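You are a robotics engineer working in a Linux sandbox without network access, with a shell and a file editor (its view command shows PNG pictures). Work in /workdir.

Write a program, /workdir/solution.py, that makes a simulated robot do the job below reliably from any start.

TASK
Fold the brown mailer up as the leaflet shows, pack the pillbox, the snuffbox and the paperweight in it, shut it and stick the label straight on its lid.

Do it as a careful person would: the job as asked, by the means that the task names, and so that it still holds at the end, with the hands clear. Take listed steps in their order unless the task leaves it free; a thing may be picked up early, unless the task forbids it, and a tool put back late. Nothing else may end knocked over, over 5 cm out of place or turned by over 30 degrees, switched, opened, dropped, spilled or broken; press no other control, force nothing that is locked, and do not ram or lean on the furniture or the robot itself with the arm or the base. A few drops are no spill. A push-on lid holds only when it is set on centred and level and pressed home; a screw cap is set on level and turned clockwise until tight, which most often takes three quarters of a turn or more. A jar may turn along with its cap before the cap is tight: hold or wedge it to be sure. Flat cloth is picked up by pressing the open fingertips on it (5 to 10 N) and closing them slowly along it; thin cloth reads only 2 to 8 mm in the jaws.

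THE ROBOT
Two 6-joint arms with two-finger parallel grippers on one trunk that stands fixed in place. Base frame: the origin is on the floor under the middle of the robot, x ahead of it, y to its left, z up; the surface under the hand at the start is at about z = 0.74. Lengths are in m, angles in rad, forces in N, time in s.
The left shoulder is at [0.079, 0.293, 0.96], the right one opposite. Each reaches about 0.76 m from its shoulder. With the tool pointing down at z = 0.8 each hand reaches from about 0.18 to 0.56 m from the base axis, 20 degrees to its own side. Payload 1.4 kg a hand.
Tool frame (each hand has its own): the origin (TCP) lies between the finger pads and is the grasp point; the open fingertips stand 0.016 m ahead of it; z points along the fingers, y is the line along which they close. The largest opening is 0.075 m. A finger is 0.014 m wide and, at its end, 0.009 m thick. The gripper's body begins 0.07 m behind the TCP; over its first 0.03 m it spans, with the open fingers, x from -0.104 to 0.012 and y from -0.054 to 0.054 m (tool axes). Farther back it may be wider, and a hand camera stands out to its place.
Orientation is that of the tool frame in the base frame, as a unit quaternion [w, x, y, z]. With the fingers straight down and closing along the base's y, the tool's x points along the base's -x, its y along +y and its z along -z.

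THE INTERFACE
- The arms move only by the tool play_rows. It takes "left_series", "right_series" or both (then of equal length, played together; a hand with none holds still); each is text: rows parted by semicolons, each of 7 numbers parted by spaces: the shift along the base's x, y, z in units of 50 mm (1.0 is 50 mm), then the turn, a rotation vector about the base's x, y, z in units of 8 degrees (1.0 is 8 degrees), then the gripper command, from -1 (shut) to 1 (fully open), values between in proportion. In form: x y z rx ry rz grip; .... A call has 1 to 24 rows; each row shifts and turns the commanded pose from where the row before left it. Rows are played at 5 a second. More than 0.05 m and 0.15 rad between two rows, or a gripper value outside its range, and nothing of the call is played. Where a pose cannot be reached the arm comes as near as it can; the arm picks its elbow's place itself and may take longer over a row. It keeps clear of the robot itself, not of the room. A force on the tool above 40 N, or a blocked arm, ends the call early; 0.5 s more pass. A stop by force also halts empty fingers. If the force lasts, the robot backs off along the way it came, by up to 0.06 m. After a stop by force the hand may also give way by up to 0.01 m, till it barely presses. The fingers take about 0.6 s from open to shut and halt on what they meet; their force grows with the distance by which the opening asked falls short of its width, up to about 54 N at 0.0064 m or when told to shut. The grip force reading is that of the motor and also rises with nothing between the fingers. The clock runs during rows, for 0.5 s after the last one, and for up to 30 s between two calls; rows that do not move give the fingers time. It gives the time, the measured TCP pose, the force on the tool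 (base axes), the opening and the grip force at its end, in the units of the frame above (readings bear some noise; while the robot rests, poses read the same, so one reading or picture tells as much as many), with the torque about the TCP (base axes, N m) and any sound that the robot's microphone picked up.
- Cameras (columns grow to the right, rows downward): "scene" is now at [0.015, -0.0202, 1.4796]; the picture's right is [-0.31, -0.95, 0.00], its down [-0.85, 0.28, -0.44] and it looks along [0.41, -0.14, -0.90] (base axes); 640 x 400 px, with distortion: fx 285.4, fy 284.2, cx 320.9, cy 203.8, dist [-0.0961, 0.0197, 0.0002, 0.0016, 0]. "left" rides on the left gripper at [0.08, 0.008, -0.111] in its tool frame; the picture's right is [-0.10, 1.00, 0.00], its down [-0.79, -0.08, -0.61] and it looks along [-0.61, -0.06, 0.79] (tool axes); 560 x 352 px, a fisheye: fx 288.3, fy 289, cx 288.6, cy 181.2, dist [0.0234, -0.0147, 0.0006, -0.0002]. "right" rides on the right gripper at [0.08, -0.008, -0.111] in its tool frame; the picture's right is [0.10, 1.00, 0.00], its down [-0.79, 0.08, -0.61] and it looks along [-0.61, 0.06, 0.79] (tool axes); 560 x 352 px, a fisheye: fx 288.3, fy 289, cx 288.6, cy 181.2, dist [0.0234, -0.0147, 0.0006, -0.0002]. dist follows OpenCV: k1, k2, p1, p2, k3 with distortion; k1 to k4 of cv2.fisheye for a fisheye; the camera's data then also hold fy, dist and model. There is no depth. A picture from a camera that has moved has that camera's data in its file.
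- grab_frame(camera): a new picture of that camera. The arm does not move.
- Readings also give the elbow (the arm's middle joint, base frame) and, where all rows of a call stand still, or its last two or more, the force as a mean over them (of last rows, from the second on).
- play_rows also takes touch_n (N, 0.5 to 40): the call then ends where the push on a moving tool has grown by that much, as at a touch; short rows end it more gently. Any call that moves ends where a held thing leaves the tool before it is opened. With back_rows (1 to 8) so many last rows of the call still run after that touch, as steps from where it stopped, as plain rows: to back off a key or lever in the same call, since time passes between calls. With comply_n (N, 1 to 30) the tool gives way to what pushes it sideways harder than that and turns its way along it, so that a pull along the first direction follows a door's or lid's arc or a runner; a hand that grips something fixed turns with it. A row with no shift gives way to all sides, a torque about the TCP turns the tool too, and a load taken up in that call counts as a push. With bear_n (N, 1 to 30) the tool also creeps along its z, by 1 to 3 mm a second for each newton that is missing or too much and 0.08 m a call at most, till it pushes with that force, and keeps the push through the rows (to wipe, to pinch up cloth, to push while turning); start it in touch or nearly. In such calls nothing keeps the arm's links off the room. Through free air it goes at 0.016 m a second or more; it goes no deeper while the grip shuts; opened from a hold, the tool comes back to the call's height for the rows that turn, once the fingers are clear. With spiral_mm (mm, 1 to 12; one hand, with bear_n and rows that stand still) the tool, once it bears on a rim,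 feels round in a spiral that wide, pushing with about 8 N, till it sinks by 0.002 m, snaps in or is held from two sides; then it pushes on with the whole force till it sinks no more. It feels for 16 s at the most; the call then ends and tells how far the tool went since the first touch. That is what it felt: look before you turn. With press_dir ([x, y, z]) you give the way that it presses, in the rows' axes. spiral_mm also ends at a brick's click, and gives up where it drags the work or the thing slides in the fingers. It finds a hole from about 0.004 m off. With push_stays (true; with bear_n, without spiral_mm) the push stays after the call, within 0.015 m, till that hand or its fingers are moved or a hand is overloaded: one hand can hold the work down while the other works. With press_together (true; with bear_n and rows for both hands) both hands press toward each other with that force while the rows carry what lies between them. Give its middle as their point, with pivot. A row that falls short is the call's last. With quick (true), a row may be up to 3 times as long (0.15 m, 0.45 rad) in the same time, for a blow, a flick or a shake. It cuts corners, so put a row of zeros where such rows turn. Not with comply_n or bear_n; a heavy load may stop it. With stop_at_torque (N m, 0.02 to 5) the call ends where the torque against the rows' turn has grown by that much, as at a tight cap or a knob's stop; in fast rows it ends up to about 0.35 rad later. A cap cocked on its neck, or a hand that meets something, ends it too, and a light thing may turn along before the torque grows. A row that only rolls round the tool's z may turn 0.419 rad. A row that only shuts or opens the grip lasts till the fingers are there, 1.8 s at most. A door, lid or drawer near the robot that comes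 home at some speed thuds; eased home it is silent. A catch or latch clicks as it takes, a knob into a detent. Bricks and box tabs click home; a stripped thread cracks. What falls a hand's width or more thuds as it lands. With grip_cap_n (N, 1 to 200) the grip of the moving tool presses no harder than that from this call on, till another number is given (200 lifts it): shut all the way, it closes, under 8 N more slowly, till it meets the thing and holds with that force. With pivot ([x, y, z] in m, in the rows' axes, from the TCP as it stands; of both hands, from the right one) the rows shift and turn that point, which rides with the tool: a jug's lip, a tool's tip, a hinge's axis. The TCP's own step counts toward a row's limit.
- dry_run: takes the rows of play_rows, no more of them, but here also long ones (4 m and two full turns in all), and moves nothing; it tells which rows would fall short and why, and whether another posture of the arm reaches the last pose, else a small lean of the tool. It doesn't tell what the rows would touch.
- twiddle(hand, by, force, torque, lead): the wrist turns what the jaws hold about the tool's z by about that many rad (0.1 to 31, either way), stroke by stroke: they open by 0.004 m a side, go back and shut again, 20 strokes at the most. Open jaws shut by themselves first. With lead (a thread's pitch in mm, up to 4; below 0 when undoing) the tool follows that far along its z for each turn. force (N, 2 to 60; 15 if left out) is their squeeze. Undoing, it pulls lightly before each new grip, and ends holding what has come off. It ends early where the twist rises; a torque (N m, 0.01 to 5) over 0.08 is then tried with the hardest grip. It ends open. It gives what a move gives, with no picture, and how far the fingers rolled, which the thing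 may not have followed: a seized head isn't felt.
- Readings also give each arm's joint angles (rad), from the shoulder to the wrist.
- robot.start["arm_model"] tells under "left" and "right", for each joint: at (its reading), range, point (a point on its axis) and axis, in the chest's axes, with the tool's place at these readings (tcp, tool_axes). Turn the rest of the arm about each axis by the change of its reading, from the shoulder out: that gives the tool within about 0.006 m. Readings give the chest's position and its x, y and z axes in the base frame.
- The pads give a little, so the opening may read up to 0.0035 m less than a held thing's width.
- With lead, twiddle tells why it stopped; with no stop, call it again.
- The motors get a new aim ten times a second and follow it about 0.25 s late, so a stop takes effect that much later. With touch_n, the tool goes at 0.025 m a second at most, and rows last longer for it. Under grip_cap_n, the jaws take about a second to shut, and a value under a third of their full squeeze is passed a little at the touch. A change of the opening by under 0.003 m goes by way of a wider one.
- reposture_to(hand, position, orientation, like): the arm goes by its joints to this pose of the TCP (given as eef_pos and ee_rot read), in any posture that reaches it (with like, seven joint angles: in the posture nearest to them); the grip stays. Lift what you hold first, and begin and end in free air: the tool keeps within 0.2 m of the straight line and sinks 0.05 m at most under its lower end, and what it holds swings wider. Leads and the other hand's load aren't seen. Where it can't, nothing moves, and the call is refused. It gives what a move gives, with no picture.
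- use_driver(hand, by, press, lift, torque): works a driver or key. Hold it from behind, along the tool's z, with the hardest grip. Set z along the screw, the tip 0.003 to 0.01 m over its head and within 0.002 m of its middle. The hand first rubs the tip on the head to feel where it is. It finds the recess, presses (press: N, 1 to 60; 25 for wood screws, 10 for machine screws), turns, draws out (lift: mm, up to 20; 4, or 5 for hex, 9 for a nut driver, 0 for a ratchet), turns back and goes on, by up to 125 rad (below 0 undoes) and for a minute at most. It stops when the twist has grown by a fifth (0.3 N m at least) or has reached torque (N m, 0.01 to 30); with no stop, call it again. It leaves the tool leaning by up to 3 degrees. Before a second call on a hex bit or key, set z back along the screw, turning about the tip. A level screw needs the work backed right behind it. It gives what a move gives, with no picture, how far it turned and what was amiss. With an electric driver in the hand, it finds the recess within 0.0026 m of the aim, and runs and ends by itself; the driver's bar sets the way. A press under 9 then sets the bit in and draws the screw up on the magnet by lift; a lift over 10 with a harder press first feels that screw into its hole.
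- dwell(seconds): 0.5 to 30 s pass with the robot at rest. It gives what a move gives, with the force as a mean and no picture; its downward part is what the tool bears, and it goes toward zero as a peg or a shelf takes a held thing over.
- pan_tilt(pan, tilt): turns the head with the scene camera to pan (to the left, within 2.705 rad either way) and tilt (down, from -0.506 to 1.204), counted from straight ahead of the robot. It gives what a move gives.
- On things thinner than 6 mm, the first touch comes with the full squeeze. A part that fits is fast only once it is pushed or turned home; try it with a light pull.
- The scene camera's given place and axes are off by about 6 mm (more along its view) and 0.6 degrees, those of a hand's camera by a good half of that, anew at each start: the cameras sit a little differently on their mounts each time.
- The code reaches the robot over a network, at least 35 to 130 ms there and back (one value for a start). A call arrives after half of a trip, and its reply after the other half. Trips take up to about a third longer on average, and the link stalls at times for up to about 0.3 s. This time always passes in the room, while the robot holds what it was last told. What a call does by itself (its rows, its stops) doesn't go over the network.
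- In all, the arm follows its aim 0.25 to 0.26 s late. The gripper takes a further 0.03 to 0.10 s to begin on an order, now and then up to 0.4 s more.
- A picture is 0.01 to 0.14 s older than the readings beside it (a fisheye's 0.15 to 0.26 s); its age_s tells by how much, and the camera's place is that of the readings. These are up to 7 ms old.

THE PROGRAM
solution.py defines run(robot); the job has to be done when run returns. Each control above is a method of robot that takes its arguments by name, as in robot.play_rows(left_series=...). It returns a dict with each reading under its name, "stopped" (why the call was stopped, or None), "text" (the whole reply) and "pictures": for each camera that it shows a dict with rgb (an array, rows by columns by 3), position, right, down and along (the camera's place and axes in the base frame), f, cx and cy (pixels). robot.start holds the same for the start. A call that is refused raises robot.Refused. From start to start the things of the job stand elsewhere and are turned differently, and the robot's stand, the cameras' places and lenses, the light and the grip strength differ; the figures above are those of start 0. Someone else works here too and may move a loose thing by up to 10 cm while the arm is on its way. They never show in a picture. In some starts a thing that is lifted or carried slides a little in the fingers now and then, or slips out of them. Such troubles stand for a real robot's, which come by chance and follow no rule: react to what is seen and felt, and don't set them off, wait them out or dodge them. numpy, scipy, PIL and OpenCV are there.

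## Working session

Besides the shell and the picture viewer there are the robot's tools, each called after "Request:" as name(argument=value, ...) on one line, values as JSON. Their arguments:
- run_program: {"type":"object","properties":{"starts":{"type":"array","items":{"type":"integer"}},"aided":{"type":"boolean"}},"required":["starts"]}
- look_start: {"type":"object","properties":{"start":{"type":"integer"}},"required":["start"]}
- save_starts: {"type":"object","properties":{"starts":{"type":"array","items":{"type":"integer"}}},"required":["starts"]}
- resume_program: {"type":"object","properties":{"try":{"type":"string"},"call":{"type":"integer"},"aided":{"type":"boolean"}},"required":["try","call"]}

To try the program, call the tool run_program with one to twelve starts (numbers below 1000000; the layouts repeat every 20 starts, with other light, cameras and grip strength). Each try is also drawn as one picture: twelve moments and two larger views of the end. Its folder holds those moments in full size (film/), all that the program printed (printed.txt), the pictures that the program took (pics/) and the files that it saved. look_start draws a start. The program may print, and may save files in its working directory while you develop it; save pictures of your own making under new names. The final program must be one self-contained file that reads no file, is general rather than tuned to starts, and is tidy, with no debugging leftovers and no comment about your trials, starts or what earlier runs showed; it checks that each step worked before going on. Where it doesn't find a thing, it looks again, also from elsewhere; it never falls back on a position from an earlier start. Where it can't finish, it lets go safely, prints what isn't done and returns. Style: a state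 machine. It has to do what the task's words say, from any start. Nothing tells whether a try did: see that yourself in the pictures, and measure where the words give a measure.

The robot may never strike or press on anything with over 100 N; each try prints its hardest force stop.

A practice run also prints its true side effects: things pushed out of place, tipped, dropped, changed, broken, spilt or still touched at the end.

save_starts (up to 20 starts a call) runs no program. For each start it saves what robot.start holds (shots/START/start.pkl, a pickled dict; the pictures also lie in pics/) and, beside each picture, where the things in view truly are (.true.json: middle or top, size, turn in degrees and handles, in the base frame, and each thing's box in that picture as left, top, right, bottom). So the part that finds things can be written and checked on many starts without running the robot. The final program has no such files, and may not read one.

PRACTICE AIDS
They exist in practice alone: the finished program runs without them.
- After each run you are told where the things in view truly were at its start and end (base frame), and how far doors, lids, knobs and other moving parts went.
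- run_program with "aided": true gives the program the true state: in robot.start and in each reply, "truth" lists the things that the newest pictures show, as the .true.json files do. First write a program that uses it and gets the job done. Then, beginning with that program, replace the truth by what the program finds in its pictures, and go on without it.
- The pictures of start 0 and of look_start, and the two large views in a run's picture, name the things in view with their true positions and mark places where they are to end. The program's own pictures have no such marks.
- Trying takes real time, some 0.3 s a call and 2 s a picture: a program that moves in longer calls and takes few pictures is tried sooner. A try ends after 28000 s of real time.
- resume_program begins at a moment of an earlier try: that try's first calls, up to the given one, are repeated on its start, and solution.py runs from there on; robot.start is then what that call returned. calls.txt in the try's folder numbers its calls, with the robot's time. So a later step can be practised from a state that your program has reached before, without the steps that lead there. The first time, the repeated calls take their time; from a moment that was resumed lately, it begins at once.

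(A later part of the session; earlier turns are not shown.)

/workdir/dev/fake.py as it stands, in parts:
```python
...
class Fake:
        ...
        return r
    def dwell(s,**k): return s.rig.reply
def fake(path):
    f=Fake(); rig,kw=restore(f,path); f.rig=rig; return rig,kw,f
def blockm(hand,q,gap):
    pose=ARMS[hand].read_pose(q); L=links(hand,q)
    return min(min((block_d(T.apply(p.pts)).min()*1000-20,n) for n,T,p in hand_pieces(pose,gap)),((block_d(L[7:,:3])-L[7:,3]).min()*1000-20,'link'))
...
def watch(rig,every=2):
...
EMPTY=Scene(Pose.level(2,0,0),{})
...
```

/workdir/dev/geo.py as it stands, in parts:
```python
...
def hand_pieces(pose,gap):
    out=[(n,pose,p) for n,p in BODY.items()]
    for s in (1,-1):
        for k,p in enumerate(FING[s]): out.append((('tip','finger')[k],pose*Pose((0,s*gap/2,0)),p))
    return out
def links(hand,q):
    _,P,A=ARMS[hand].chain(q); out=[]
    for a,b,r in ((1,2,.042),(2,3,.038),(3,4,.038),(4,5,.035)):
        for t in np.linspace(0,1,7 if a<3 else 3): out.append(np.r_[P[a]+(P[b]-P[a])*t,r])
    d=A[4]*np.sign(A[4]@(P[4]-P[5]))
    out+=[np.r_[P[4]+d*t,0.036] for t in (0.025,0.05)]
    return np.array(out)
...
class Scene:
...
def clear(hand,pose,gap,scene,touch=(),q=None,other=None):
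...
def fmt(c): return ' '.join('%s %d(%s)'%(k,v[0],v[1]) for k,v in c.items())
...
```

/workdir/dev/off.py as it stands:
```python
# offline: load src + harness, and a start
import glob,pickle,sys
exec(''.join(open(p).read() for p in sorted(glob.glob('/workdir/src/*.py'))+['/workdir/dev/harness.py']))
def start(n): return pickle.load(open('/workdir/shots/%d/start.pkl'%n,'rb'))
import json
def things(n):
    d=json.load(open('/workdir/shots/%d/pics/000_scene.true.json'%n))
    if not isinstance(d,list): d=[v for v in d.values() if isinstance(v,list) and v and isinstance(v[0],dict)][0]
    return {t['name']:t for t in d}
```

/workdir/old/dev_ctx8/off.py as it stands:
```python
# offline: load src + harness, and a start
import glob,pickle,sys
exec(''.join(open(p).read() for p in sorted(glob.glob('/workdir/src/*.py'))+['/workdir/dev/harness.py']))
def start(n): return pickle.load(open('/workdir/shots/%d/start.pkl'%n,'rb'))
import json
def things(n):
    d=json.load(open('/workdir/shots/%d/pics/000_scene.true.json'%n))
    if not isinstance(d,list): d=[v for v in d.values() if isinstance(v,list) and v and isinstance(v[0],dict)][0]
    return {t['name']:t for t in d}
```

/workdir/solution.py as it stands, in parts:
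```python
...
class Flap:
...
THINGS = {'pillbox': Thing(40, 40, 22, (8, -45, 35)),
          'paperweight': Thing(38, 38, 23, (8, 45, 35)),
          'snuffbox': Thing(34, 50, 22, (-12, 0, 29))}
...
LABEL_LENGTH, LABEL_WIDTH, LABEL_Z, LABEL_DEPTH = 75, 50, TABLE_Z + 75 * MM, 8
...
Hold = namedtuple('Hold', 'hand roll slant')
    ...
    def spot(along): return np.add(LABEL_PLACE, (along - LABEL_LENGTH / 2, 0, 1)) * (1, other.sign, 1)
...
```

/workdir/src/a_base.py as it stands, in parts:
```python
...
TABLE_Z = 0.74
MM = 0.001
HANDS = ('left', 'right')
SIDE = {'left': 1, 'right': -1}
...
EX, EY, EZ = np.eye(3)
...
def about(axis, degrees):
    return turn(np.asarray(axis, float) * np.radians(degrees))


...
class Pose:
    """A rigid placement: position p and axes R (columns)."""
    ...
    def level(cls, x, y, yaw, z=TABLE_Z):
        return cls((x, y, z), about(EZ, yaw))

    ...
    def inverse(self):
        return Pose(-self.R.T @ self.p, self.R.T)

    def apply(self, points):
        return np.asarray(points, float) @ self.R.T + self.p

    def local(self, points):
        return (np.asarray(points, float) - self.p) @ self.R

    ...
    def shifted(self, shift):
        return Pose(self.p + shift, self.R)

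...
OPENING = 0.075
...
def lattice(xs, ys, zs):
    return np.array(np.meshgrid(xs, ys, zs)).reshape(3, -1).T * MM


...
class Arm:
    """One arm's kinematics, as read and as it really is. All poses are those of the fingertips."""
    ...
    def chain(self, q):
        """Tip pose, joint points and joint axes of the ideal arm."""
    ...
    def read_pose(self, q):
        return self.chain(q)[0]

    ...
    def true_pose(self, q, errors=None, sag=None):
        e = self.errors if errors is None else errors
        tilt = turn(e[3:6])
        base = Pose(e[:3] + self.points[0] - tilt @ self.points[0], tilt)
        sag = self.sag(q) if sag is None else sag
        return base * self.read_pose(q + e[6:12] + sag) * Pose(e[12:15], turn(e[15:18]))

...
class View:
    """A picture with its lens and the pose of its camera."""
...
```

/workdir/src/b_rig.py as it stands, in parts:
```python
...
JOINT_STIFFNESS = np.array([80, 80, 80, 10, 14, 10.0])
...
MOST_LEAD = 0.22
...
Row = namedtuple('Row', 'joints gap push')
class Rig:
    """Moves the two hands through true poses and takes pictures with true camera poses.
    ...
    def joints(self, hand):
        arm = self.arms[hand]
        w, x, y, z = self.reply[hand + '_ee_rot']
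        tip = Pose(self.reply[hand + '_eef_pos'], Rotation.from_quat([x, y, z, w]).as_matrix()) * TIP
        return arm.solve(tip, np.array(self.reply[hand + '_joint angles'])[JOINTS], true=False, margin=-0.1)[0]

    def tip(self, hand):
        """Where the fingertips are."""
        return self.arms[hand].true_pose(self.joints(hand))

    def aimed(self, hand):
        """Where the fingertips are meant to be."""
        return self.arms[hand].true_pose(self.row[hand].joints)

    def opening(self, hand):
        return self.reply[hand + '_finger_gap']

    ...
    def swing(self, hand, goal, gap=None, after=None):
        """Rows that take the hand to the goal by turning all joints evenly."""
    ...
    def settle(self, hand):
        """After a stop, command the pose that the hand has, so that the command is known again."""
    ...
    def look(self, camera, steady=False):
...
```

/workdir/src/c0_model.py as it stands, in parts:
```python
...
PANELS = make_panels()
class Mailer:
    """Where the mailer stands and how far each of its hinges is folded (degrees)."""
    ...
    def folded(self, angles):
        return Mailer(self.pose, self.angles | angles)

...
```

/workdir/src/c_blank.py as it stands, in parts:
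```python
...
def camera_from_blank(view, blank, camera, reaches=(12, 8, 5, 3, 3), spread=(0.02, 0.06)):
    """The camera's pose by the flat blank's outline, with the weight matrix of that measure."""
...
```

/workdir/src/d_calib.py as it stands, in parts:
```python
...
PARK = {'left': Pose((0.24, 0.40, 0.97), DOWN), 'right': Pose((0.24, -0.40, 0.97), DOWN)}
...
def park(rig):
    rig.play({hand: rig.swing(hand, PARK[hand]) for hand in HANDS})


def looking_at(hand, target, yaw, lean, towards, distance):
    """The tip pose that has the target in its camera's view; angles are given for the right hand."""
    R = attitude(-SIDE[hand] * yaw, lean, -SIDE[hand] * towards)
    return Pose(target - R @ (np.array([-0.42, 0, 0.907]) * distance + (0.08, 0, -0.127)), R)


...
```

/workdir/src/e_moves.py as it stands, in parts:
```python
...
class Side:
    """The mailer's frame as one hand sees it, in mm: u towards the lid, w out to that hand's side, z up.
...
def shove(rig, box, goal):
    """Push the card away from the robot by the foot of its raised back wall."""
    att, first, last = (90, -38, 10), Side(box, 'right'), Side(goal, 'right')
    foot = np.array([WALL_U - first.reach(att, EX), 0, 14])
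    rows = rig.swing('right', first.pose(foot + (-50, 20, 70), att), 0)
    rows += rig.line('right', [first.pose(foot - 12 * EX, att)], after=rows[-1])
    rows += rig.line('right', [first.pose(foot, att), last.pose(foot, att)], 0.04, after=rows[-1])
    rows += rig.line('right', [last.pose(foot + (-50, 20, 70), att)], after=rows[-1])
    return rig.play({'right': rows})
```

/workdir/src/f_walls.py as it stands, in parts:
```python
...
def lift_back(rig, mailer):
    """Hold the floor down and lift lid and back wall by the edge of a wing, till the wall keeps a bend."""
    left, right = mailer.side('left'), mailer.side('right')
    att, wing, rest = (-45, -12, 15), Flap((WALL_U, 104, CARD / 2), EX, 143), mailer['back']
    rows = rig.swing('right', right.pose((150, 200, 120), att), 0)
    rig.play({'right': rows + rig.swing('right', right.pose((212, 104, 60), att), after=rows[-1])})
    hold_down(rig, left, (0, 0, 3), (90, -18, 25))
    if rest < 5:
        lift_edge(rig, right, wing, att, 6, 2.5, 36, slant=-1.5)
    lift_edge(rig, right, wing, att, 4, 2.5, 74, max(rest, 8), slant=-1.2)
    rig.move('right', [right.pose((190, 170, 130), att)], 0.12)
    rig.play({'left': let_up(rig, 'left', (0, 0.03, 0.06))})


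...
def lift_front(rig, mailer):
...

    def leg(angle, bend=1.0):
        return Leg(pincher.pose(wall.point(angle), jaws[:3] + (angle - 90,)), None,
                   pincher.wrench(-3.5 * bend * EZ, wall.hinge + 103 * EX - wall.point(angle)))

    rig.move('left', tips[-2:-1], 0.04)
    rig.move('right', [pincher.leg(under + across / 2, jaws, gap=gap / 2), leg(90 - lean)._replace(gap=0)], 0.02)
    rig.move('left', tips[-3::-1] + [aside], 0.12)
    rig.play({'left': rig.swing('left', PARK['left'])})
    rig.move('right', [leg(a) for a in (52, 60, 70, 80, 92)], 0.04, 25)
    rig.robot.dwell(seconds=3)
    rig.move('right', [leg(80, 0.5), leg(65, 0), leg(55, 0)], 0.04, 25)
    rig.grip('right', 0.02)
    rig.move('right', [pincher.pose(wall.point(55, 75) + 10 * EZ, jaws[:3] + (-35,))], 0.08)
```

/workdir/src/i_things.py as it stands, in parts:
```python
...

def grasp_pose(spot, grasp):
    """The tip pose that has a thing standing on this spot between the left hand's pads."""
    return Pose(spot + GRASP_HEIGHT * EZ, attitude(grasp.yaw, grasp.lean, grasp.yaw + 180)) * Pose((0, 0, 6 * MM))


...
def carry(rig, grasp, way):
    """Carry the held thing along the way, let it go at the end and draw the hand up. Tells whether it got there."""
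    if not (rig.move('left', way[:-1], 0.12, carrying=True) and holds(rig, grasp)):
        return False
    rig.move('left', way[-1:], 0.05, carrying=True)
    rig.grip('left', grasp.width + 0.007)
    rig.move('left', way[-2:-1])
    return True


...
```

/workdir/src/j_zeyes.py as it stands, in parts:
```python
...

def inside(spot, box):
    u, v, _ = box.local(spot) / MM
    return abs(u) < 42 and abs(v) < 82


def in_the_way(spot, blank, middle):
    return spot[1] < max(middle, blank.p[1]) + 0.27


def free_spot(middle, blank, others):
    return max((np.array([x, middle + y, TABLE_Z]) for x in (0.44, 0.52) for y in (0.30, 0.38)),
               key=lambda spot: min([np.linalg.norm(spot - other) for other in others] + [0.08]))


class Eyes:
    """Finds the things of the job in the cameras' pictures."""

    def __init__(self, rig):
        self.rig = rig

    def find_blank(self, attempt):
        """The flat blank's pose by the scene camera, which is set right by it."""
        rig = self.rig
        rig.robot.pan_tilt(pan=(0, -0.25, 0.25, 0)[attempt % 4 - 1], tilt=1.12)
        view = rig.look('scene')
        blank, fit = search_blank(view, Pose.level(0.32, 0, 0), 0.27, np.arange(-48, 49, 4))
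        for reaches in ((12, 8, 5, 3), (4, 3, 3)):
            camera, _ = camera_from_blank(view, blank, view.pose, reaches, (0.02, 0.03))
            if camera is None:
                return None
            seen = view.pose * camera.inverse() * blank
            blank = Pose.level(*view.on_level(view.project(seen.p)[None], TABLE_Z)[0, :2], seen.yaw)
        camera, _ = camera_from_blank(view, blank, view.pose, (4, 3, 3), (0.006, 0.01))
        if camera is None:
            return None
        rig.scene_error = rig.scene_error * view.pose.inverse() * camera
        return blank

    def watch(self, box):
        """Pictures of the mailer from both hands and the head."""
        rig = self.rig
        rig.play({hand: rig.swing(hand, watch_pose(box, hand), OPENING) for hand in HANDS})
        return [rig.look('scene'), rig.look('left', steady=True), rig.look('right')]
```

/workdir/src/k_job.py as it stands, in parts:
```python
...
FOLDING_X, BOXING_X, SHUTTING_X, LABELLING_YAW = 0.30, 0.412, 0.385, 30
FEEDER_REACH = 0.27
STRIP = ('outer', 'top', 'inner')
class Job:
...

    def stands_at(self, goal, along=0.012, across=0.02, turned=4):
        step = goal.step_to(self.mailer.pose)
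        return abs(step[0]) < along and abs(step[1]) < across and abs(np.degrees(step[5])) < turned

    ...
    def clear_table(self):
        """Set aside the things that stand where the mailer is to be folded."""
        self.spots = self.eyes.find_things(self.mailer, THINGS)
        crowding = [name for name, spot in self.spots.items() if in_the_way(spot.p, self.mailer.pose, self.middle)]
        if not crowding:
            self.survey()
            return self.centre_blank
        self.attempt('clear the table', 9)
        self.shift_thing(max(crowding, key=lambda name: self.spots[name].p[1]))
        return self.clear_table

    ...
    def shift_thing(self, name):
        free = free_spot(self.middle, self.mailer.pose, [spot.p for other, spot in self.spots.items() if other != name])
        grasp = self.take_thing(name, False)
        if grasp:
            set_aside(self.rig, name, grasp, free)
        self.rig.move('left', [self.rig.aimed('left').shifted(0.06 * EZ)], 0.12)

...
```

```bash
cd /workdir; cat > /tmp/t.py <<'E'
exec(open('/workdir/dev/off.py').read())
import collections
D=collections.defaultdict(list)
for n in range(20):
    T=things(n); m=T['brown mailer']; b=Pose.level(*m['centre'][:2],m['yaw']+90)
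    for k,t in T.items():
        if 'now' in t: D[k].append(b.local(t['centre'])*1000)
for k,v in sorted(D.items()): print(k,len(v),np.mean(v,0),np.std(v,0))
E
python3 /tmp/t.py
```

```text
brown mailer back wall 15 [79.2 -0.1  1. ] [0.4 0.4 0. ]
brown mailer front wall 15 [-78.7   0.2   1. ] [0.5 0.6 0. ]
brown mailer left back ear 14 [ 78.  117.2   1. ] [0.6 0.5 0. ]
brown mailer left front ear 9 [-77.6 117.5   1. ] [0.6 0.4 0. ]
brown mailer left inner wall 13 [  0.5 187.    1.1] [0.8 0.4 0.3]
brown mailer left lid wing 4 [157.1 106.4   1. ] [0.6 0.5 0. ]
brown mailer left outer wall 13 [  0.5 126.2   1. ] [0.6 0.2 0. ]
brown mailer left wall top 12 [  0.5 156.9   1. ] [0.6 0.4 0. ]
brown mailer lid 5 [156.4  -0.4   1. ] [0.5 0.4 0. ]
brown mailer right back ear 15 [  77.3 -117.3    1. ] [0.7 0.4 0. ]
brown mailer right front ear 15 [ -77.8 -117.2    1. ] [0.7 0.5 0. ]
brown mailer right inner wall 15 [  -0.2 -187.     1. ] [1.  0.3 0. ]
brown mailer right lid wing 8 [ 157.  -107.1    1. ] [0.7 0.4 0. ]
brown mailer right outer wall 18 [  -0.2 -126.     1. ] [0.7 0.4 0. ]
brown mailer right wall top 19 [  -0.2 -156.8    1. ] [0.9 0.3 0. ]
brown mailer tuck flap 2 [230.2   0.2   1. ] [0.2 0.2 0. ]
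```

```bash
cd /workdir; cat > dev/harness.py <<'E'


# ---- DEV HARNESS
import pickle, os, time, traceback, inspect, sys, types
np.set_printoptions(linewidth=200, suppress=True, precision=1)
TRUE_NAME={'front':'front wall','back':'back wall','lid':'lid','tuck':'tuck flap'}
CENTRE={'front':(-78.9,0),'back':(78.9,0),'lid':(156.2,0),'tuck':(230.2,0)}
for _h in HANDS:
    for _a,_b,_c in (('front ear','front ear',(-77.7,117.3)),('back ear','back ear',(77.7,117.3)),('wing','lid wing',(157,106.8)),('outer','outer wall',(0,126)),('top','wall top',(0,156.8)),('inner','inner wall',(0,187))):
        TRUE_NAME[_h+' '+_a]=_h+' '+_b; CENTRE[_h+' '+_a]=(_c[0],_c[1]*SIDE[_h])
CFG=dict(truth=True,stop=None,resume=None,snap=True)
_LOG=[None]
def log(*a):
    if _LOG[0] is None: _LOG[0]=open(CFG.get('log','log.txt'),'w')
    print(*a,file=_LOG[0],flush=True)
class Spy:
    def __init__(s, robot, n=0):
        s.r=robot; s.start=robot.start; s.Refused=robot.Refused; s.n=n; s.truth={}; s.now={}; s.clock=0; s.take(robot.start)
    def take(s,r):
        s.clock=r.get('clock',s.clock)
        if r.get('truth'):
            s.now={t['name'].replace('brown mailer ',''):t for t in r['truth']}
            for k in ('brown mailer','label feeder','label','pillbox','snuffbox','paperweight'):
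                if k in s.now and k in s.truth and k!='label':
                    d=np.linalg.norm(np.subtract(s.now[k]['centre'],s.truth[k]['centre']))
                    if d>0.02: log('   MOVED',k,'%d mm'%(d*1000),s.now[k]['centre'],s.now[k]['yaw'],s.now[k]['tilt'],'call',s.n)
            s.truth.update(s.now)
    def __getattr__(s, name):
        def call(**k):
            s.n+=1
            r=getattr(s.r,name)(**k)
            if name!='dry_run': s.take(r)
            if name in('play_rows','dwell'):
                ex=[l for l in r['text'].split('\n') if l and not l.startswith(('left_','right_','clock','chest','head','left joints','right joints','stops so far'))]
                if ex or r['stopped']: log('   [call %d]'%s.n,r['stopped'],ex)
            return r
        return call
def _mkpose(p,R): return Pose(p,R)
_m=types.ModuleType('devmod'); _m._mkpose=_mkpose; _mkpose.__module__='devmod'; sys.modules['devmod']=_m
Pose.__reduce__=lambda s:(_mkpose,(s.p,s.R))
def short(n): return ''.join({'right':'R','left':'L','outer':'o','inner':'i','top':'t','front':'F','back':'B','ear':'e','wing':'w'}.get(w,w) for w in n.split())
def fmt_angles(a,hide=()): return ' '.join('%s=%d'%(short(n),round(v)) for n,v in a.items() if abs(v)>=1 and n not in hide)
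def true_angles(T): return {n:T[k]['now'] for n,k in TRUE_NAME.items() if k in T}
def true_mailer(T,now=None):
    now=now or T; A=true_angles(T); P=Mailer(Pose(),A).panel_poses()
    pairs=[(P[n].apply(np.r_[CENTRE[n],1.4]*MM),now[k]['centre']) for n,k in TRUE_NAME.items() if k in now and ('wing' not in n and n not in('lid','tuck') and 'ear' not in n or abs(A.get('back',0))<1)]
    if 'brown mailer' in now: pairs+=[(np.zeros(3),now['brown mailer']['centre'])]*2
    if len(pairs)<3: return None
    a,b=(np.array(x)[:,:2] for x in zip(*pairs)); a0,b0=a-a.mean(0),b-b.mean(0)
    yaw=np.degrees(np.arctan2((a0[:,0]*b0[:,1]-a0[:,1]*b0[:,0]).sum(),(a0*b0).sum()))
    if np.sqrt((a0**2).sum())<0.1 and 'brown mailer' in now: yaw=now['brown mailer']['yaw']+90
    return Mailer(Pose.level(*(b.mean(0)-about(EZ,yaw)[:2,:2]@a.mean(0)),yaw),A)
def fmt_pose(p): return '(%.1f %.1f %.1f)'%(p.p[0]*1000,p.p[1]*1000,p.yaw)
def status(rig,hide=()):
    s=rig.robot; m=true_mailer(s.truth,s.now)
    return fmt_angles(true_angles(s.truth),hide)+(' | '+fmt_pose(m.pose)+(' t%d'%s.now['brown mailer']['tilt'] if s.now.get('brown mailer',{}).get('tilt') else '') if m else '')
def pack_view(v): return dict(rgb=v.rgb,focal=v.focal,centre=v.centre,dist=v.dist,fisheye=v.fisheye,pose=(v.pose.p,v.pose.R),name=v.name)
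def unpack_view(d): return View(dict(rgb=d['rgb'],f=d['focal'][0],fy=d['focal'][1],cx=d['centre'][0]+.5,cy=d['centre'][1]+.5,dist=d['dist'],model='fisheye' if d['fisheye'] else ''),Pose(*d['pose']),d['name'])
JOB=[None]
def snap(rig,views,tag,**kw):
    if CFG['snap']:
        pickle.dump(dict(views=[pack_view(v) for v in views],truth=rig.robot.truth,now=rig.robot.now,off=getattr(JOB[0],'off',Pose()),
        hands={h:(rig.tip(h).p,rig.tip(h).R,rig.opening(h),rig.joints(h)) for h in HANDS},**kw),open('snap_%04d_%s.pkl'%(rig.robot.n,tag),'wb'))
def unsnap(path):
    d=pickle.load(open(path,'rb'))
    if 'views' in d: d['views']=[unpack_view(v) for v in d['views']]
    else: d['views']=[unpack_view(d)]
    return d
def checkpoint(job,state):
    rig=job.rig; r=dict(rig.__dict__); r.pop('robot'); r.pop('play',None); r['reply']={k:v for k,v in rig.reply.items() if k!='pictures'}
    r['row']={h:tuple(x) for h,x in rig.row.items()}; r['arms']={h:a.__dict__ for h,a in rig.arms.items()}
    j={k:v for k,v in job.__dict__.items() if k not in('rig','eyes')}
    j['mailer']=job.mailer and (job.mailer.pose,job.mailer.angles); j['hold']=job.hold and tuple(job.hold)
    pickle.dump(dict(rig=r,job=j,n=rig.robot.n,state=state,truth=rig.robot.truth),open('ck_%d.pkl'%rig.robot.n,'wb'))
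def restore(robot,path):
    d=pickle.load(open(path,'rb')); rig=Rig.__new__(Rig); rig.__dict__.update(d['rig'])
    for h in HANDS:
        a=Arm.__new__(Arm); a.__dict__.update(rig.arms[h]); rig.arms[h]=a
    rig.row={h:Row(*r) for h,r in rig.row.items()}; rig.robot=Spy(robot,d['n']); rig.robot.truth=d['truth']|rig.robot.truth
    if robot.start.get('clock',0)>0:
        old,rig.reply=rig.reply,robot.start
        for h in HANDS:
            off=np.linalg.norm(np.subtract(old[h+'_eef_pos'],rig.reply[h+'_eef_pos']))
            if off>0.003: print('REPLAY OFF',h,off); rig.settle(h)
    job=Job(types.SimpleNamespace(start=d['start'])) if 'start' in d else Job.__new__(Job)
    job.__dict__.update(DEFAULTS); job.__dict__.update(d['job']); job.rig=rig; job.eyes=Eyes(rig)
    job.mailer=job.mailer and Mailer(*job.mailer); job.hold=job.hold and Hold(*job.hold)
    return job,d['state']
DEFAULTS={}
def watch_plays(job):
    rig=job.rig; orig=rig.play
    def play(rows,*a,**k):
        ok=orig(rows,*a,**k); f=sys._getframe(1)
        while f.f_code.co_name in('move','grip','stroke','play'): f=f.f_back
        box=job.mailer.pose if job.mailer else Pose()
        log('  %3d %s:%d'%(rig.robot.n,f.f_code.co_name,f.f_lineno-f.f_code.co_firstlineno),'' if ok else 'STOP',
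            *['%s%s d%s g%d'%(h[0],Side(box,h).local(rig.tip(h).p).round().astype(int),(Side(box,h).local(rig.aimed(h).p)-Side(box,h).local(rig.tip(h).p)).round().astype(int),rig.opening(h)*1000) for h in rows],'|',status(rig,HIDE[0]))
        return ok
    rig.play=play
HIDE=[()]
def true_spots(rig):
    T=rig.robot.truth; off=getattr(JOB[0],'off',Pose())
    return {n:off*Pose.level(*T[n]['centre'][:2],T[n]['yaw'],T[n]['foot_top_z'][0]) for n in THINGS if n in T}
def true_label(rig):
    t=rig.robot.truth['label']; return getattr(JOB[0],'off',Pose())*Pose.level(*t['centre'][:2],t['yaw']+90,LABEL_Z)
class TrueEyes(Eyes):
    def find_blank(s,attempt):
        rig=s.rig; est=Eyes.find_blank(s,attempt); rig.scene_error=Pose()
        v=rig.look('scene'); b=true_mailer(rig.robot.truth,rig.robot.now).pose
        log('blank',fmt_pose(b),'seen',est and fmt_pose(est))
        cam,_=camera_from_blank(v,b,v.pose,(12,8,5,3,3),(0.006,0.01))
        if cam is not None: rig.scene_error=v.pose.inverse()*cam; v.pose=cam
        snap(rig,[v],'blank'); return b
    def survey(s,mailer,expected):
        V=s.watch(mailer.pose); snap(s.rig,V,'survey',before=(mailer.pose,mailer.angles),expected=expected)
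        return true_mailer(s.rig.robot.truth,s.rig.robot.now) or Mailer(mailer.pose,true_angles(s.rig.robot.truth))
    def find_things(s,mailer,names):
        rig=s.rig; rig.play({'left':rig.swing('left',looking_at('left',np.array([0.42,0.27,TABLE_Z]),0,0,0,0.36),OPENING)})
        snap(rig,[rig.look('left',steady=True),rig.look('scene')],'things',before=(mailer.pose,mailer.angles)); return true_spots(rig)
    def look_closely(s,name,spot,grasp):
        rig=s.rig; rig.play({'left':rig.swing('left',grasp_pose(spot.p,grasp)*Pose((0,0,-0.07)),OPENING)})
        snap(rig,[rig.look('left',steady=True)],'close',name=name); return true_spots(rig)[name]
    def find_label(s,attempt):
        rig=s.rig; rig.play({'right':rig.swing('right',looking_at('right',np.array([0.40,-0.37,LABEL_Z]),0,0,0,0.30),OPENING)})
        snap(rig,[rig.look('right',steady=True),rig.look('scene')],'feeder'); return true_label(rig)
    def look_at_label(s,label):
        rig=s.rig; rig.play({'right':rig.swing('right',looking_at('right',label.p,label.yaw,0,0,0.19),OPENING)})
        snap(rig,[rig.look('right',steady=True)],'label'); return true_label(rig)
def run(robot):
    t0=time.time(); state='find_blank'
    if CFG['resume']: job,state=restore(robot,CFG['resume']); state=CFG.get('state',state)
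    else: job=Job(Spy(robot))
    JOB[0]=job
    if CFG['truth']: job.eyes=TrueEyes(job.rig)
    if 'eyes' in CFG: job.eyes=CFG['eyes'](job.rig)
    watch_plays(job); rig=job.rig; last=None; trail=[]
    try:
        if 'before' in CFG: CFG['before'](job)
        while state and state!=CFG['stop']:
            if rig.robot.n!=last: checkpoint(job,state)
            last=rig.robot.n
            if len(job.locked)==2: HIDE[0]=[n for n in PANELS if 'ear' in n or n.split()[-1] in STRIP]
            nxt=getattr(job,state)()
            if rig.robot.n!=last:
                log('== %s from call %d t=%d real=%d:'%(state,last,rig.robot.clock,time.time()-t0),status(rig)); trail.append(state)
            state=nxt and nxt.__name__
        checkpoint(job,state)
        if 'after' in CFG: CFG['after'](job)
    except Failure as e: print('FAILURE',state,e); log('FAILURE',state,e)
    except Exception: print(traceback.format_exc()[-500:]); log(traceback.format_exc())
    print('end at',state,'t=%d real=%d cpu=%d'%(rig.robot.clock,time.time()-t0,time.process_time()),status(rig))
    print('repeats',{k:v for k,v in job.attempts.items() if v>1})
E
cat > dev/off.py <<'E'
# offline: load src + harness, and a start
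import glob,pickle,sys
exec(''.join(open(p).read() for p in sorted(glob.glob('/workdir/src/*.py'))+['/workdir/dev/harness.py']))
CFG['log']='/tmp/log.txt'
def panel_poses(box,a): return Mailer(box,a).panel_poses()
def start(n): return pickle.load(open('/workdir/shots/%d/start.pkl'%n,'rb'))
import json
def things(n):
    d=json.load(open('/workdir/shots/%d/pics/000_scene.true.json'%n))
    if not isinstance(d,list): d=[v for v in d.values() if isinstance(v,list) and v and isinstance(v[0],dict)][0]
    return {t['name']:t for t in d}
E
cat > dev/dry.py <<'E'
# whole job offline on a layout: python3 dev/dry.py N [middle] ; prints tight margins
import sys
exec(open('/workdir/dev/fake.py').read())
CFG['snap']=False
def dry(n,middle=None,verbose=True,state='find_label',stop=None,every=3,prep=None):
    T=things(n); f=Fake(); f.start=start(n); job=Job(f); rig=f.rig=job.rig; JOB[0]=job; rig.look=lambda *a,**k:None
    m=T['brown mailer']; W=dict(m=Mailer(Pose.level(*m['centre'][:2],m['yaw']+90)),spots={k:Pose.level(*T[k]['centre'][:2],T[k]['yaw']) for k in THINGS},
        label=Pose.level(*T['label']['centre'][:2],T['label']['yaw']+90,LABEL_Z),held=None)
    job.mailer=W['m']; job.label=W['label']; G=globals(); saved={k:G[k] for k in('slide','shove','drag_box','carry','pick')}
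    for k in('slide','shove','drag_box'):
        def w(rig,box,goal,*a,k=k): saved[k](rig,box,goal,*a); W['m']=Mailer(goal.shifted((-0.008*(k=='shove'),0,0)),W['m'].angles)
        G[k]=w
    def pick_(rig,spot,grasp):
        W['held']=min(W['spots'],key=lambda k:np.linalg.norm(W['spots'][k].p-spot)); W['g']=grasp; G['holds']=lambda *a:True
        if verbose: print('  pick',W['held'],spot*1000,grasp)
        return saved['pick'](rig,spot,grasp)
    def carry_(rig,grasp,way):
        r=saved['carry'](rig,grasp,way); p=(way[-1]*Pose((0,0,-0.006))).p; s=W['spots'][W['held']]
        W['spots'][W['held']]=Pose.level(*p[:2],s.yaw+np.degrees(np.arctan2(-way[-1].R[0,1],way[-1].R[1,1]))-W['g'].yaw); return r
    G['pick'],G['carry']=pick_,carry_
    class E(TrueEyes):
        def survey(s,mailer,expected): s.watch(mailer.pose); W['m']=W['m'].folded(expected); return W['m']
    G['true_spots']=lambda r:dict(W['spots']); G['true_label']=lambda r:W['label']
    job.eyes=E(rig); orig=rig.play; out=[]; low={h:[] for h in HANDS}; feeder=W['label']*Pose((0.0453,0,-0.0375))
    def play(rows,*a,**k):
        N=max(len(r) for r in rows.values()); R={h:(rows[h]+[rows[h][-1]]*N)[:N] if h in rows else [rig.row[h]]*N for h in HANDS}; M={}
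        fr=sys._getframe(1)
        while fr.f_code.co_name in('move','grip','stroke','play'): fr=fr.f_back
        name=fr.f_code.co_name; tag='%s/%s:%d'%(W['state'],name,fr.f_lineno-fr.f_code.co_firstlineno)
        def note(k,v,w=''):
            if k not in M or v<M[k][0]: M[k]=(v,w)
        sc=Scene(W['m'].pose,W['m'].angles)
        for i in sorted(set(list(range(0,N,every))+[N-1])):
            C={}
            for h in HANDS:
                r=R[h][i]; tip,P,A=rig.arms[h].chain(r.joints); d=np.c_[np.cross(A,tip.p-P),A]@r.push/JOINT_STIFFNESS; C[h]=r.joints+d/max(1,np.abs(d).max()/MOST_LEAD)
            for h in rows:
                r=R[h][i]; lim=rig.arms[h].limits; mm=np.minimum(C[h]-lim[:,0],lim[:,1]-C[h]); note(h[0]+'.lim',np.degrees(mm.min())*2,'j%d'%(mm.argmin()+1)); note(h[0]+'.block',*blockm(h,C[h],r.gap))
                pose=rig.arms[h].true_pose(r.joints); pcs=hand_pieces(pose,r.gap); P=np.vstack([T_.apply(p.pts) for _,T_,p in pcs]); L=links(h,r.joints)
                low[h].append((tag,P[P[:,2]<0.83],W['m'].pose))
                note(h[0]+'.table',min(T_.apply(p.v)[:,2].min() for n_,T_,p in pcs if n_ not in('tip','finger'))*1000-740)
                if name!='take_label': note(h[0]+'.feeder',min((np.abs(feeder.local(P))-(.06,.059,.0375)).max(axis=1).min(),((np.abs(feeder.local(L[:,:3]))-(.06,.059,.0375)).max(axis=1)-L[:,3]).min())*1000)
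                for k_,s in W['spots'].items():
                    if name not in('pick','carry') or k_!=W['held']:
                        if not inside(s.p,W['m'].pose): note(h[0]+'.'+k_,np.maximum(np.linalg.norm((P-s.p)[:,:2],axis=1)-.022,P[:,2]-.763).min()*1000)
                if name in SWINGS or (name,fr.f_lineno-fr.f_code.co_firstlineno) in SWINGS: note(h[0]+'.card',*clear(h,pose,r.gap,sc,(),r.joints)[0]['card'])
            l,r=R['left'][i],R['right'][i]
            if np.linalg.norm(rig.arms['left'].read_pose(l.joints).p-rig.arms['right'].read_pose(r.joints).p)<0.33:
                for nm,a_,b_ in (('cmd',C['left'],C['right']),('real',l.joints,r.joints)):
                    c=clear('left',ARMS['left'].read_pose(a_),l.gap,EMPTY,(),a_,('right',ARMS['right'].read_pose(b_),r.gap,b_))[0]['other']; note(nm,c[0]+15,c[1])
        t={k:v for k,v in M.items() if v[0]<(7 if 'card' in k else 12)}
        if t: out.append((tag,t)); verbose and print('%-38s'%tag,fmt(t))
        return orig(rows,*a,**k)
    rig.play=play; W['state']='park'; park(rig)
    if prep: prep(job,W)
    try:
        while state and state!=stop:
            W['state']=state; nxt=getattr(job,state)(); state=nxt and nxt.__name__
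            if middle is not None: job.middle=middle
    except Failure as e: print('FAILURE',state,e)
    G.update(saved); print('layout',n,'middle %.3f'%job.middle,job.hold)
    return out,low,job
SWINGS={'watch','park','hold_down','find_things','look_closely','look_at_label','find_label','leave_floor','block_box','unblock_box','carry','pack','stick_label'}
if __name__=='__main__' and len(sys.argv)>1 and sys.argv[0].endswith('dry.py'):
    out,low,job=dry(int(sys.argv[1]),float(sys.argv[2]) if len(sys.argv)>2 else None)
    pickle.dump(low,open('/tmp/low%s.pkl'%sys.argv[1],'wb'))
E
sed -i 's/    def dwell(s,\*\*k): return s.rig.reply/    def dwell(s,**k): return s.rig.reply\n    def pan_tilt(s,**k): return s.rig.reply/' dev/fake.py
time python3 dev/dry.py 16 0
```

```text
  pick paperweight [364. 264. 740.] Grasp(yaw=-15, lean=30, width=0.038)
lift_back_wall/hold_down:6             l.block 0(body)
lift_back_wall/lift_edge:4             l.block 0(body)
lift_back_wall/lift_edge:14            l.block 2(body)
lift_back_wall/lift_edge:17            l.block 0(body)
lift_back_wall/lift_edge:4             l.block 0(body)
lift_back_wall/lift_edge:14            l.block 0(body)
lift_back_wall/lift_edge:17            l.block 0(body)
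lift_back_wall/lift_back:11            l.block 3(body)
raise_back_wall/hold_down:6            l.pillbox -5()
raise_back_wall/press_over:16          l.pillbox -5()
raise_back_wall/press_over:19          l.pillbox -5()
raise_back_wall/press_back:4           l.pillbox -5()
make_room/shove:8                      cmd 9(olink) real 9(olink)
lift_front_wall/lift_front:10          r.block 7(link)
fold_ears/press_over:16                r.feeder 7()
fold_ears/press_over:15                l.snuffbox 8()
fold_ears/press_over:16                l.snuffbox 6()
fold_sides/hold_down:6                 l.card 1(body/front)
fold_sides/leave_floor:2               l.card 1(body/front)
fold_sides/hold_down:6                 l.card 1(body/front)
fold_sides/leave_floor:2               l.card 1(body/front)
fold_sides/hold_down:6                 l.card 1(body/front)
fold_sides/raise_side:5                r.feeder 9()
fold_sides/leave_floor:2               l.card 1(body/front)
fold_sides/hold_down:6                 l.card 1(body/front)
fold_sides/leave_floor:2               l.card 1(body/front)
fold_sides/hold_down:6                 r.card 1(body/front)
fold_sides/leave_floor:2               r.card 1(body/front)
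fold_sides/hold_down:6                 r.card 1(body/front)
fold_sides/leave_floor:2               r.card 1(body/front)
fold_sides/hold_down:6                 r.card 1(body/front)
fold_sides/leave_floor:2               r.card 1(body/front)
pack_things/look_closely:1             l.block 6(cam)
  pick pillbox [295. 306. 740.] Grasp(yaw=-60, lean=35, width=0.04)
pack_things/pick:4                     l.block 11(cam)
pack_things/carry:2                    cmd 9(link) real 9(link)
pack_things/carry:4                    l.card 5(body/right wing)
pack_things/carry:5                    l.card 0(finger/right top)
pack_things/carry:6                    l.card 5(finger/right top) cmd 9(link) real 9(link)
  pick paperweight [440. 380. 740.] Grasp(yaw=-15, lean=35, width=0.038)
pack_things/carry:4                    l.card 5(body/left wing)
pack_things/carry:5                    l.card 0(finger/left top)
pack_things/carry:6                    l.card 5(finger/left inner)
  pick snuffbox [502. 289. 740.] Grasp(yaw=47.0, lean=29, width=0.034)
pack_things/carry:4                    l.card 5(finger/front)
pack_things/carry:5                    l.card 5(finger/front)
fold_wings/block_box:5                 r.card -1(tip/right outer)
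fold_wings/fold_wing:14                l.lim 5(j6) real 11(cam)
fold_wings/unblock_box:1               r.card -1(tip/right outer)
fold_wings/block_box:5                 l.card -1(tip/left outer)
fold_wings/fold_wing:14                r.lim 5(j6) cmd 11(body) real 11(body)
fold_wings/unblock_box:1               l.card -1(tip/left outer)
shut_lid/watch:3                       r.card -6(finger/tuck)
stick_label/stick_label:2              r.feeder 11()
stick_label/hold_down:6                l.card -2(tip/lid)
layout 16 middle 0.000 Hold(roll=-90, slant=-30, pitch=55)
real	0m39.253s
user	0m39.015s
sys	0m0.243s
```

```bash
cd /workdir; cat > dev/g15.py <<'E'
exec(open('/workdir/dev/off.py').read())
low=pickle.load(open('/tmp/low16.pkl','rb'))
for h,z in (('right',0.822),('left',0.770)):
    best={}
    for tag,P,box in low[h]:
        if tag.split('/')[0] in('clear_table','pack_things','take_label','stick_label','park','find_label','centre_blank'): continue
        P=P[P[:,2]<z]
        if not len(P): continue
        k=tag.split(':')[0]; b=best.setdefault(k,{})
        for x,y in zip((P[:,0]/0.04).astype(int),P[:,1]*SIDE[h]*1000): b[x]=max(b.get(x,-999),y)
    print(h.ljust(30),*['%4d'%(x*40) for x in range(4,17)])
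    for k,b in best.items():
        if max(b.values())>170: print(k.ljust(30),*['%4d'%b[x] if x in b else '   .' for x in range(4,17)])
for n in range(20):
    t=things(n)['label']; L=Pose.level(*t['centre'][:2],t['yaw']+90); C=L.apply(lattice((-15,105),(59,),0)); print(n,(C[:,:2]*1000).astype(int).tolist(),end='; ')
E
python3 dev/g15.py
```

```text
right                           160  200  240  280  320  360  400  440  480  520  560  600  640
lift_back_wall/lift_edge          .    .    .    .    .    .  156  198  240  240  199    .    .
raise_back_wall/press_over        .    .    .  150  211  199  184  232  243  223  206    .    .
lift_front_wall/lift_front        .  106  194  191   95   90    .    .    .    .    .    .    .
fold_ears/press_over              .  160  275  277  274  281  280  293  305  282  237    .    .
fold_ears/fold_ears               .    .    .    .  171  219  195  193    .    .    .    .    .
fold_ears/hold_down               .    .    .    .  171  219  195  193    .    .    .    .    .
fold_sides/crease_side            .    .  252  252  106  276  250  243    .    .    .    .    .
fold_sides/watch                  .    .    .    .    .  271  268    .    .    .    .    .    .
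fold_sides/raise_side             .    .    .  261  106  291  261  256    .    .    .    .    .
fold_sides/roll_side              .    .  234  234  173  272  228    .    .    .    .    .    .
fold_sides/hold_down              .    .    .    .  106  195  190    .    .    .    .    .    .
fold_sides/leave_floor            .    .    .    .  106  200  194    .    .    .    .    .    .
fold_wings/block_box              .  195  191  218  212  214    .    .    .    .    .    .    .
fold_wings/unblock_box            .  183  179  206  200  202    .    .    .    .    .    .    .
fold_wings/watch                  .    .    .    .  204  201    .    .    .    .    .    .    .
left                            160  200  240  280  320  360  400  440  480  520  560  600  640
raise_back_wall/hold_down         .    .  324  327  202    .    .    .    .    .    .    .    .
raise_back_wall/press_over        .    .  324  327  202    .    .    .    .    .    .    .    .
raise_back_wall/press_back        .    .  324  327  202    .    .    .    .    .    .    .    .
raise_front_wall/hold_down        .    .    .    .  212  212  209  209    .    .    .    .    .
raise_front_wall/press_over       .    .    .    .  212  212  209  209    .    .    .    .    .
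raise_front_wall/press_front      .    .    .    .  212  212  209  209    .    .    .    .    .
fold_ears/hold_down               .    .    .    .    .  200  182  179    .    .    .    .    .
fold_ears/press_over              .    .    .  177  179  200  197  233  263  270    .    .    .
fold_ears/fold_ears               .    .    .    .    .  200  182  179    .    .    .    .    .
fold_sides/crease_side            .    .    .    .    .  238  240    .    .    .    .    .    .
fold_sides/raise_side             .    .    .    .    .  236  245    .    .    .    .    .    .
0 [[430, -374], [543, -413]]; 1 [[489, -176], [598, -226]]; 2 [[415, -390], [535, -375]]; 3 [[372, -431], [484, -388]]; 4 [[408, -406], [520, -361]]; 5 [[315, -394], [431, -363]]; 6 [[383, -264], [494, -309]]; 7 [[381, -290], [500, -305]]; 8 [[487, -269], [599, -312]]; 9 [[422, -182], [523, -247]]; 10 [[283, -404], [402, -383]]; 11 [[417, -451], [529, -406]]; 12 [[272, -193], [370, -261]]; 13 [[360, -258], [474, -221]]; 14 [[345, -195], [454, -245]]; 15 [[468, -353], [585, -331]]; 16 [[309, -332], [421, -287]]; 17 [[429, -307], [543, -268]]; 18 [[521, -356], [625, -416]]; 19 [[300, -350], [419, -329]]; 
```

```bash
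cd /workdir; cat > dev/sub.py <<'E'
def sub(path,*pairs):
    s=open('/workdir/'+path).read()
    for a,b in pairs:
        assert a in s,(path,a)
        s=s.replace(a,b)
    open('/workdir/'+path,'w').write(s)
E
python3 - <<'E'
exec(open('dev/sub.py').read())
sub('src/f_walls.py',("(0, 0, 3), (90, -18, 25))","(2, 0, 3), (90, -6, 25), 22)"))
sub('src/e_moves.py',("""    return rig.play({'right': rows})""","""    rig.play({'left': rig.swing('left', PARK['left'])})
    return rig.play({'right': rows})"""))
sub('src/k_job.py',("FEEDER_REACH = 0.27","FEEDER_REACH = 0.315"),
("""        self.spots = self.eyes.find_things(self.mailer, THINGS)
        crowding = [name for name, spot in self.spots.items() if in_the_way(spot.p, self.mailer.pose, self.middle)]""",
"""        self.spots = self.eyes.find_things(self.mailer)
        crowding = [name for name, spot in self.spots.items() if in_the_way(spot.p, self.border())]"""),
("find_things(self.mailer, THINGS)","find_things(self.mailer)"),
("free_spot(self.middle, self.mailer.pose, ","free_spot(self.border(), "),
("""    def stands_at(""","""    def border(self):
        return max(self.middle, self.mailer.pose.p[1] - 0.01)

    def stands_at("""))
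s=open('src/j_zeyes.py').read(); a,b=s.index('def inside'),s.index('class Eyes'); open('src/j_zeyes.py','w').write(s[:a]+s[b:])
sub('src/i_things.py',("def grasp_pose(",'''def inside(spot, box):
    u, v, _ = box.local(spot) / MM
    return abs(u) < 42 and abs(v) < 82


def in_the_way(spot, middle):
    """Whether a thing stands where the left hand works on a mailer that lies at this y."""
    return spot[1] - middle < (0.375 if spot[0] < 0.37 else 0.305)


def free_spot(middle, others):
    spots = [np.array([x, middle + y, TABLE_Z]) for y in (0.325, 0.395) for x in (0.47, 0.395, 0.545, 0.43, 0.51)]
    return max(spots, key=lambda spot: min([np.linalg.norm(spot - other) for other in others] + [0.07]))


def grasp_pose('''),("grasp.width + 0.007","grasp.width + 0.006"))
sub('dev/harness.py',("def find_things(s,mailer,names):\n        rig=s.rig; rig.play({'left':","def find_things(s,mailer):\n        rig=s.rig; rig.play({'right':rig.swing('right',PARK['right']),'left':"))
sub('dev/dry.py',("if v[0]<(7 if 'card' in k else 12)}","if v[0]<(7 if 'card' in k else 12) and not (k[1:]=='.card' and (name in('block_box','unblock_box') or v[0]>=0 and (W['state']=='fold_sides' or name=='carry')))}\n        if tag in seen: t={}\n        seen.add(tag) if t and name not in('pick','carry','look_closely') else 0"),("out=[]; low","out=[]; seen=set(); low"))
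E
(python3 dev/dry.py 1 > /tmp/d1.txt; python3 dev/dry.py 14 > /tmp/d14.txt) & (python3 dev/dry.py 3 > /tmp/d3.txt;python3 dev/dry.py 12 > /tmp/d12.txt) ; wait; cat /tmp/d1.txt /tmp/d14.txt /tmp/d3.txt /tmp/d12.txt
```

```text
  pick pillbox [419. 370. 740.] Grasp(yaw=-15, lean=30, width=0.04)
  pick paperweight [547. 294. 740.] Grasp(yaw=-15, lean=30, width=0.038)
  pick snuffbox [407. 280. 740.] Grasp(yaw=-49.0, lean=30, width=0.034)
centre_blank/slide:13                  r.feeder 3()
FAILURE lift_back_wall the right hand cannot reach [0.5 0.  0.8]
layout 1 middle 0.139 None
  pick snuffbox [355. 329. 740.] Grasp(yaw=58.0, lean=30, width=0.034)
centre_blank/slide:13                  l.block 10(cam) r.block 10(cam)
lift_back_wall/lift_edge:17            real 6(link)
raise_back_wall/hold_down:6            l.lim 2(j6)
FAILURE raise_back_wall the right hand cannot reach [0.3 0.1 0.8]
layout 14 middle 0.120 None
  pick pillbox [456. 249. 740.] Grasp(yaw=-15, lean=30, width=0.04)
clear_table/shift_thing:5              l.lim 5(j4)
FAILURE clear_table could not clear the table
layout 3 middle 0.000 None
  pick pillbox [279. 430. 740.] Grasp(yaw=-60, lean=15, width=0.04)
  pick paperweight [383. 391. 740.] Grasp(yaw=-15, lean=30, width=0.038)
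  pick snuffbox [295. 307. 740.] Grasp(yaw=77.0, lean=30, width=0.034)
centre_blank/slide:13                  r.block 0(cam)
lift_back_wall/lift_edge:17            real 7(link)
FAILURE raise_back_wall the left hand cannot reach [0.3 0.3 0.8]
layout 12 middle 0.122 None
```

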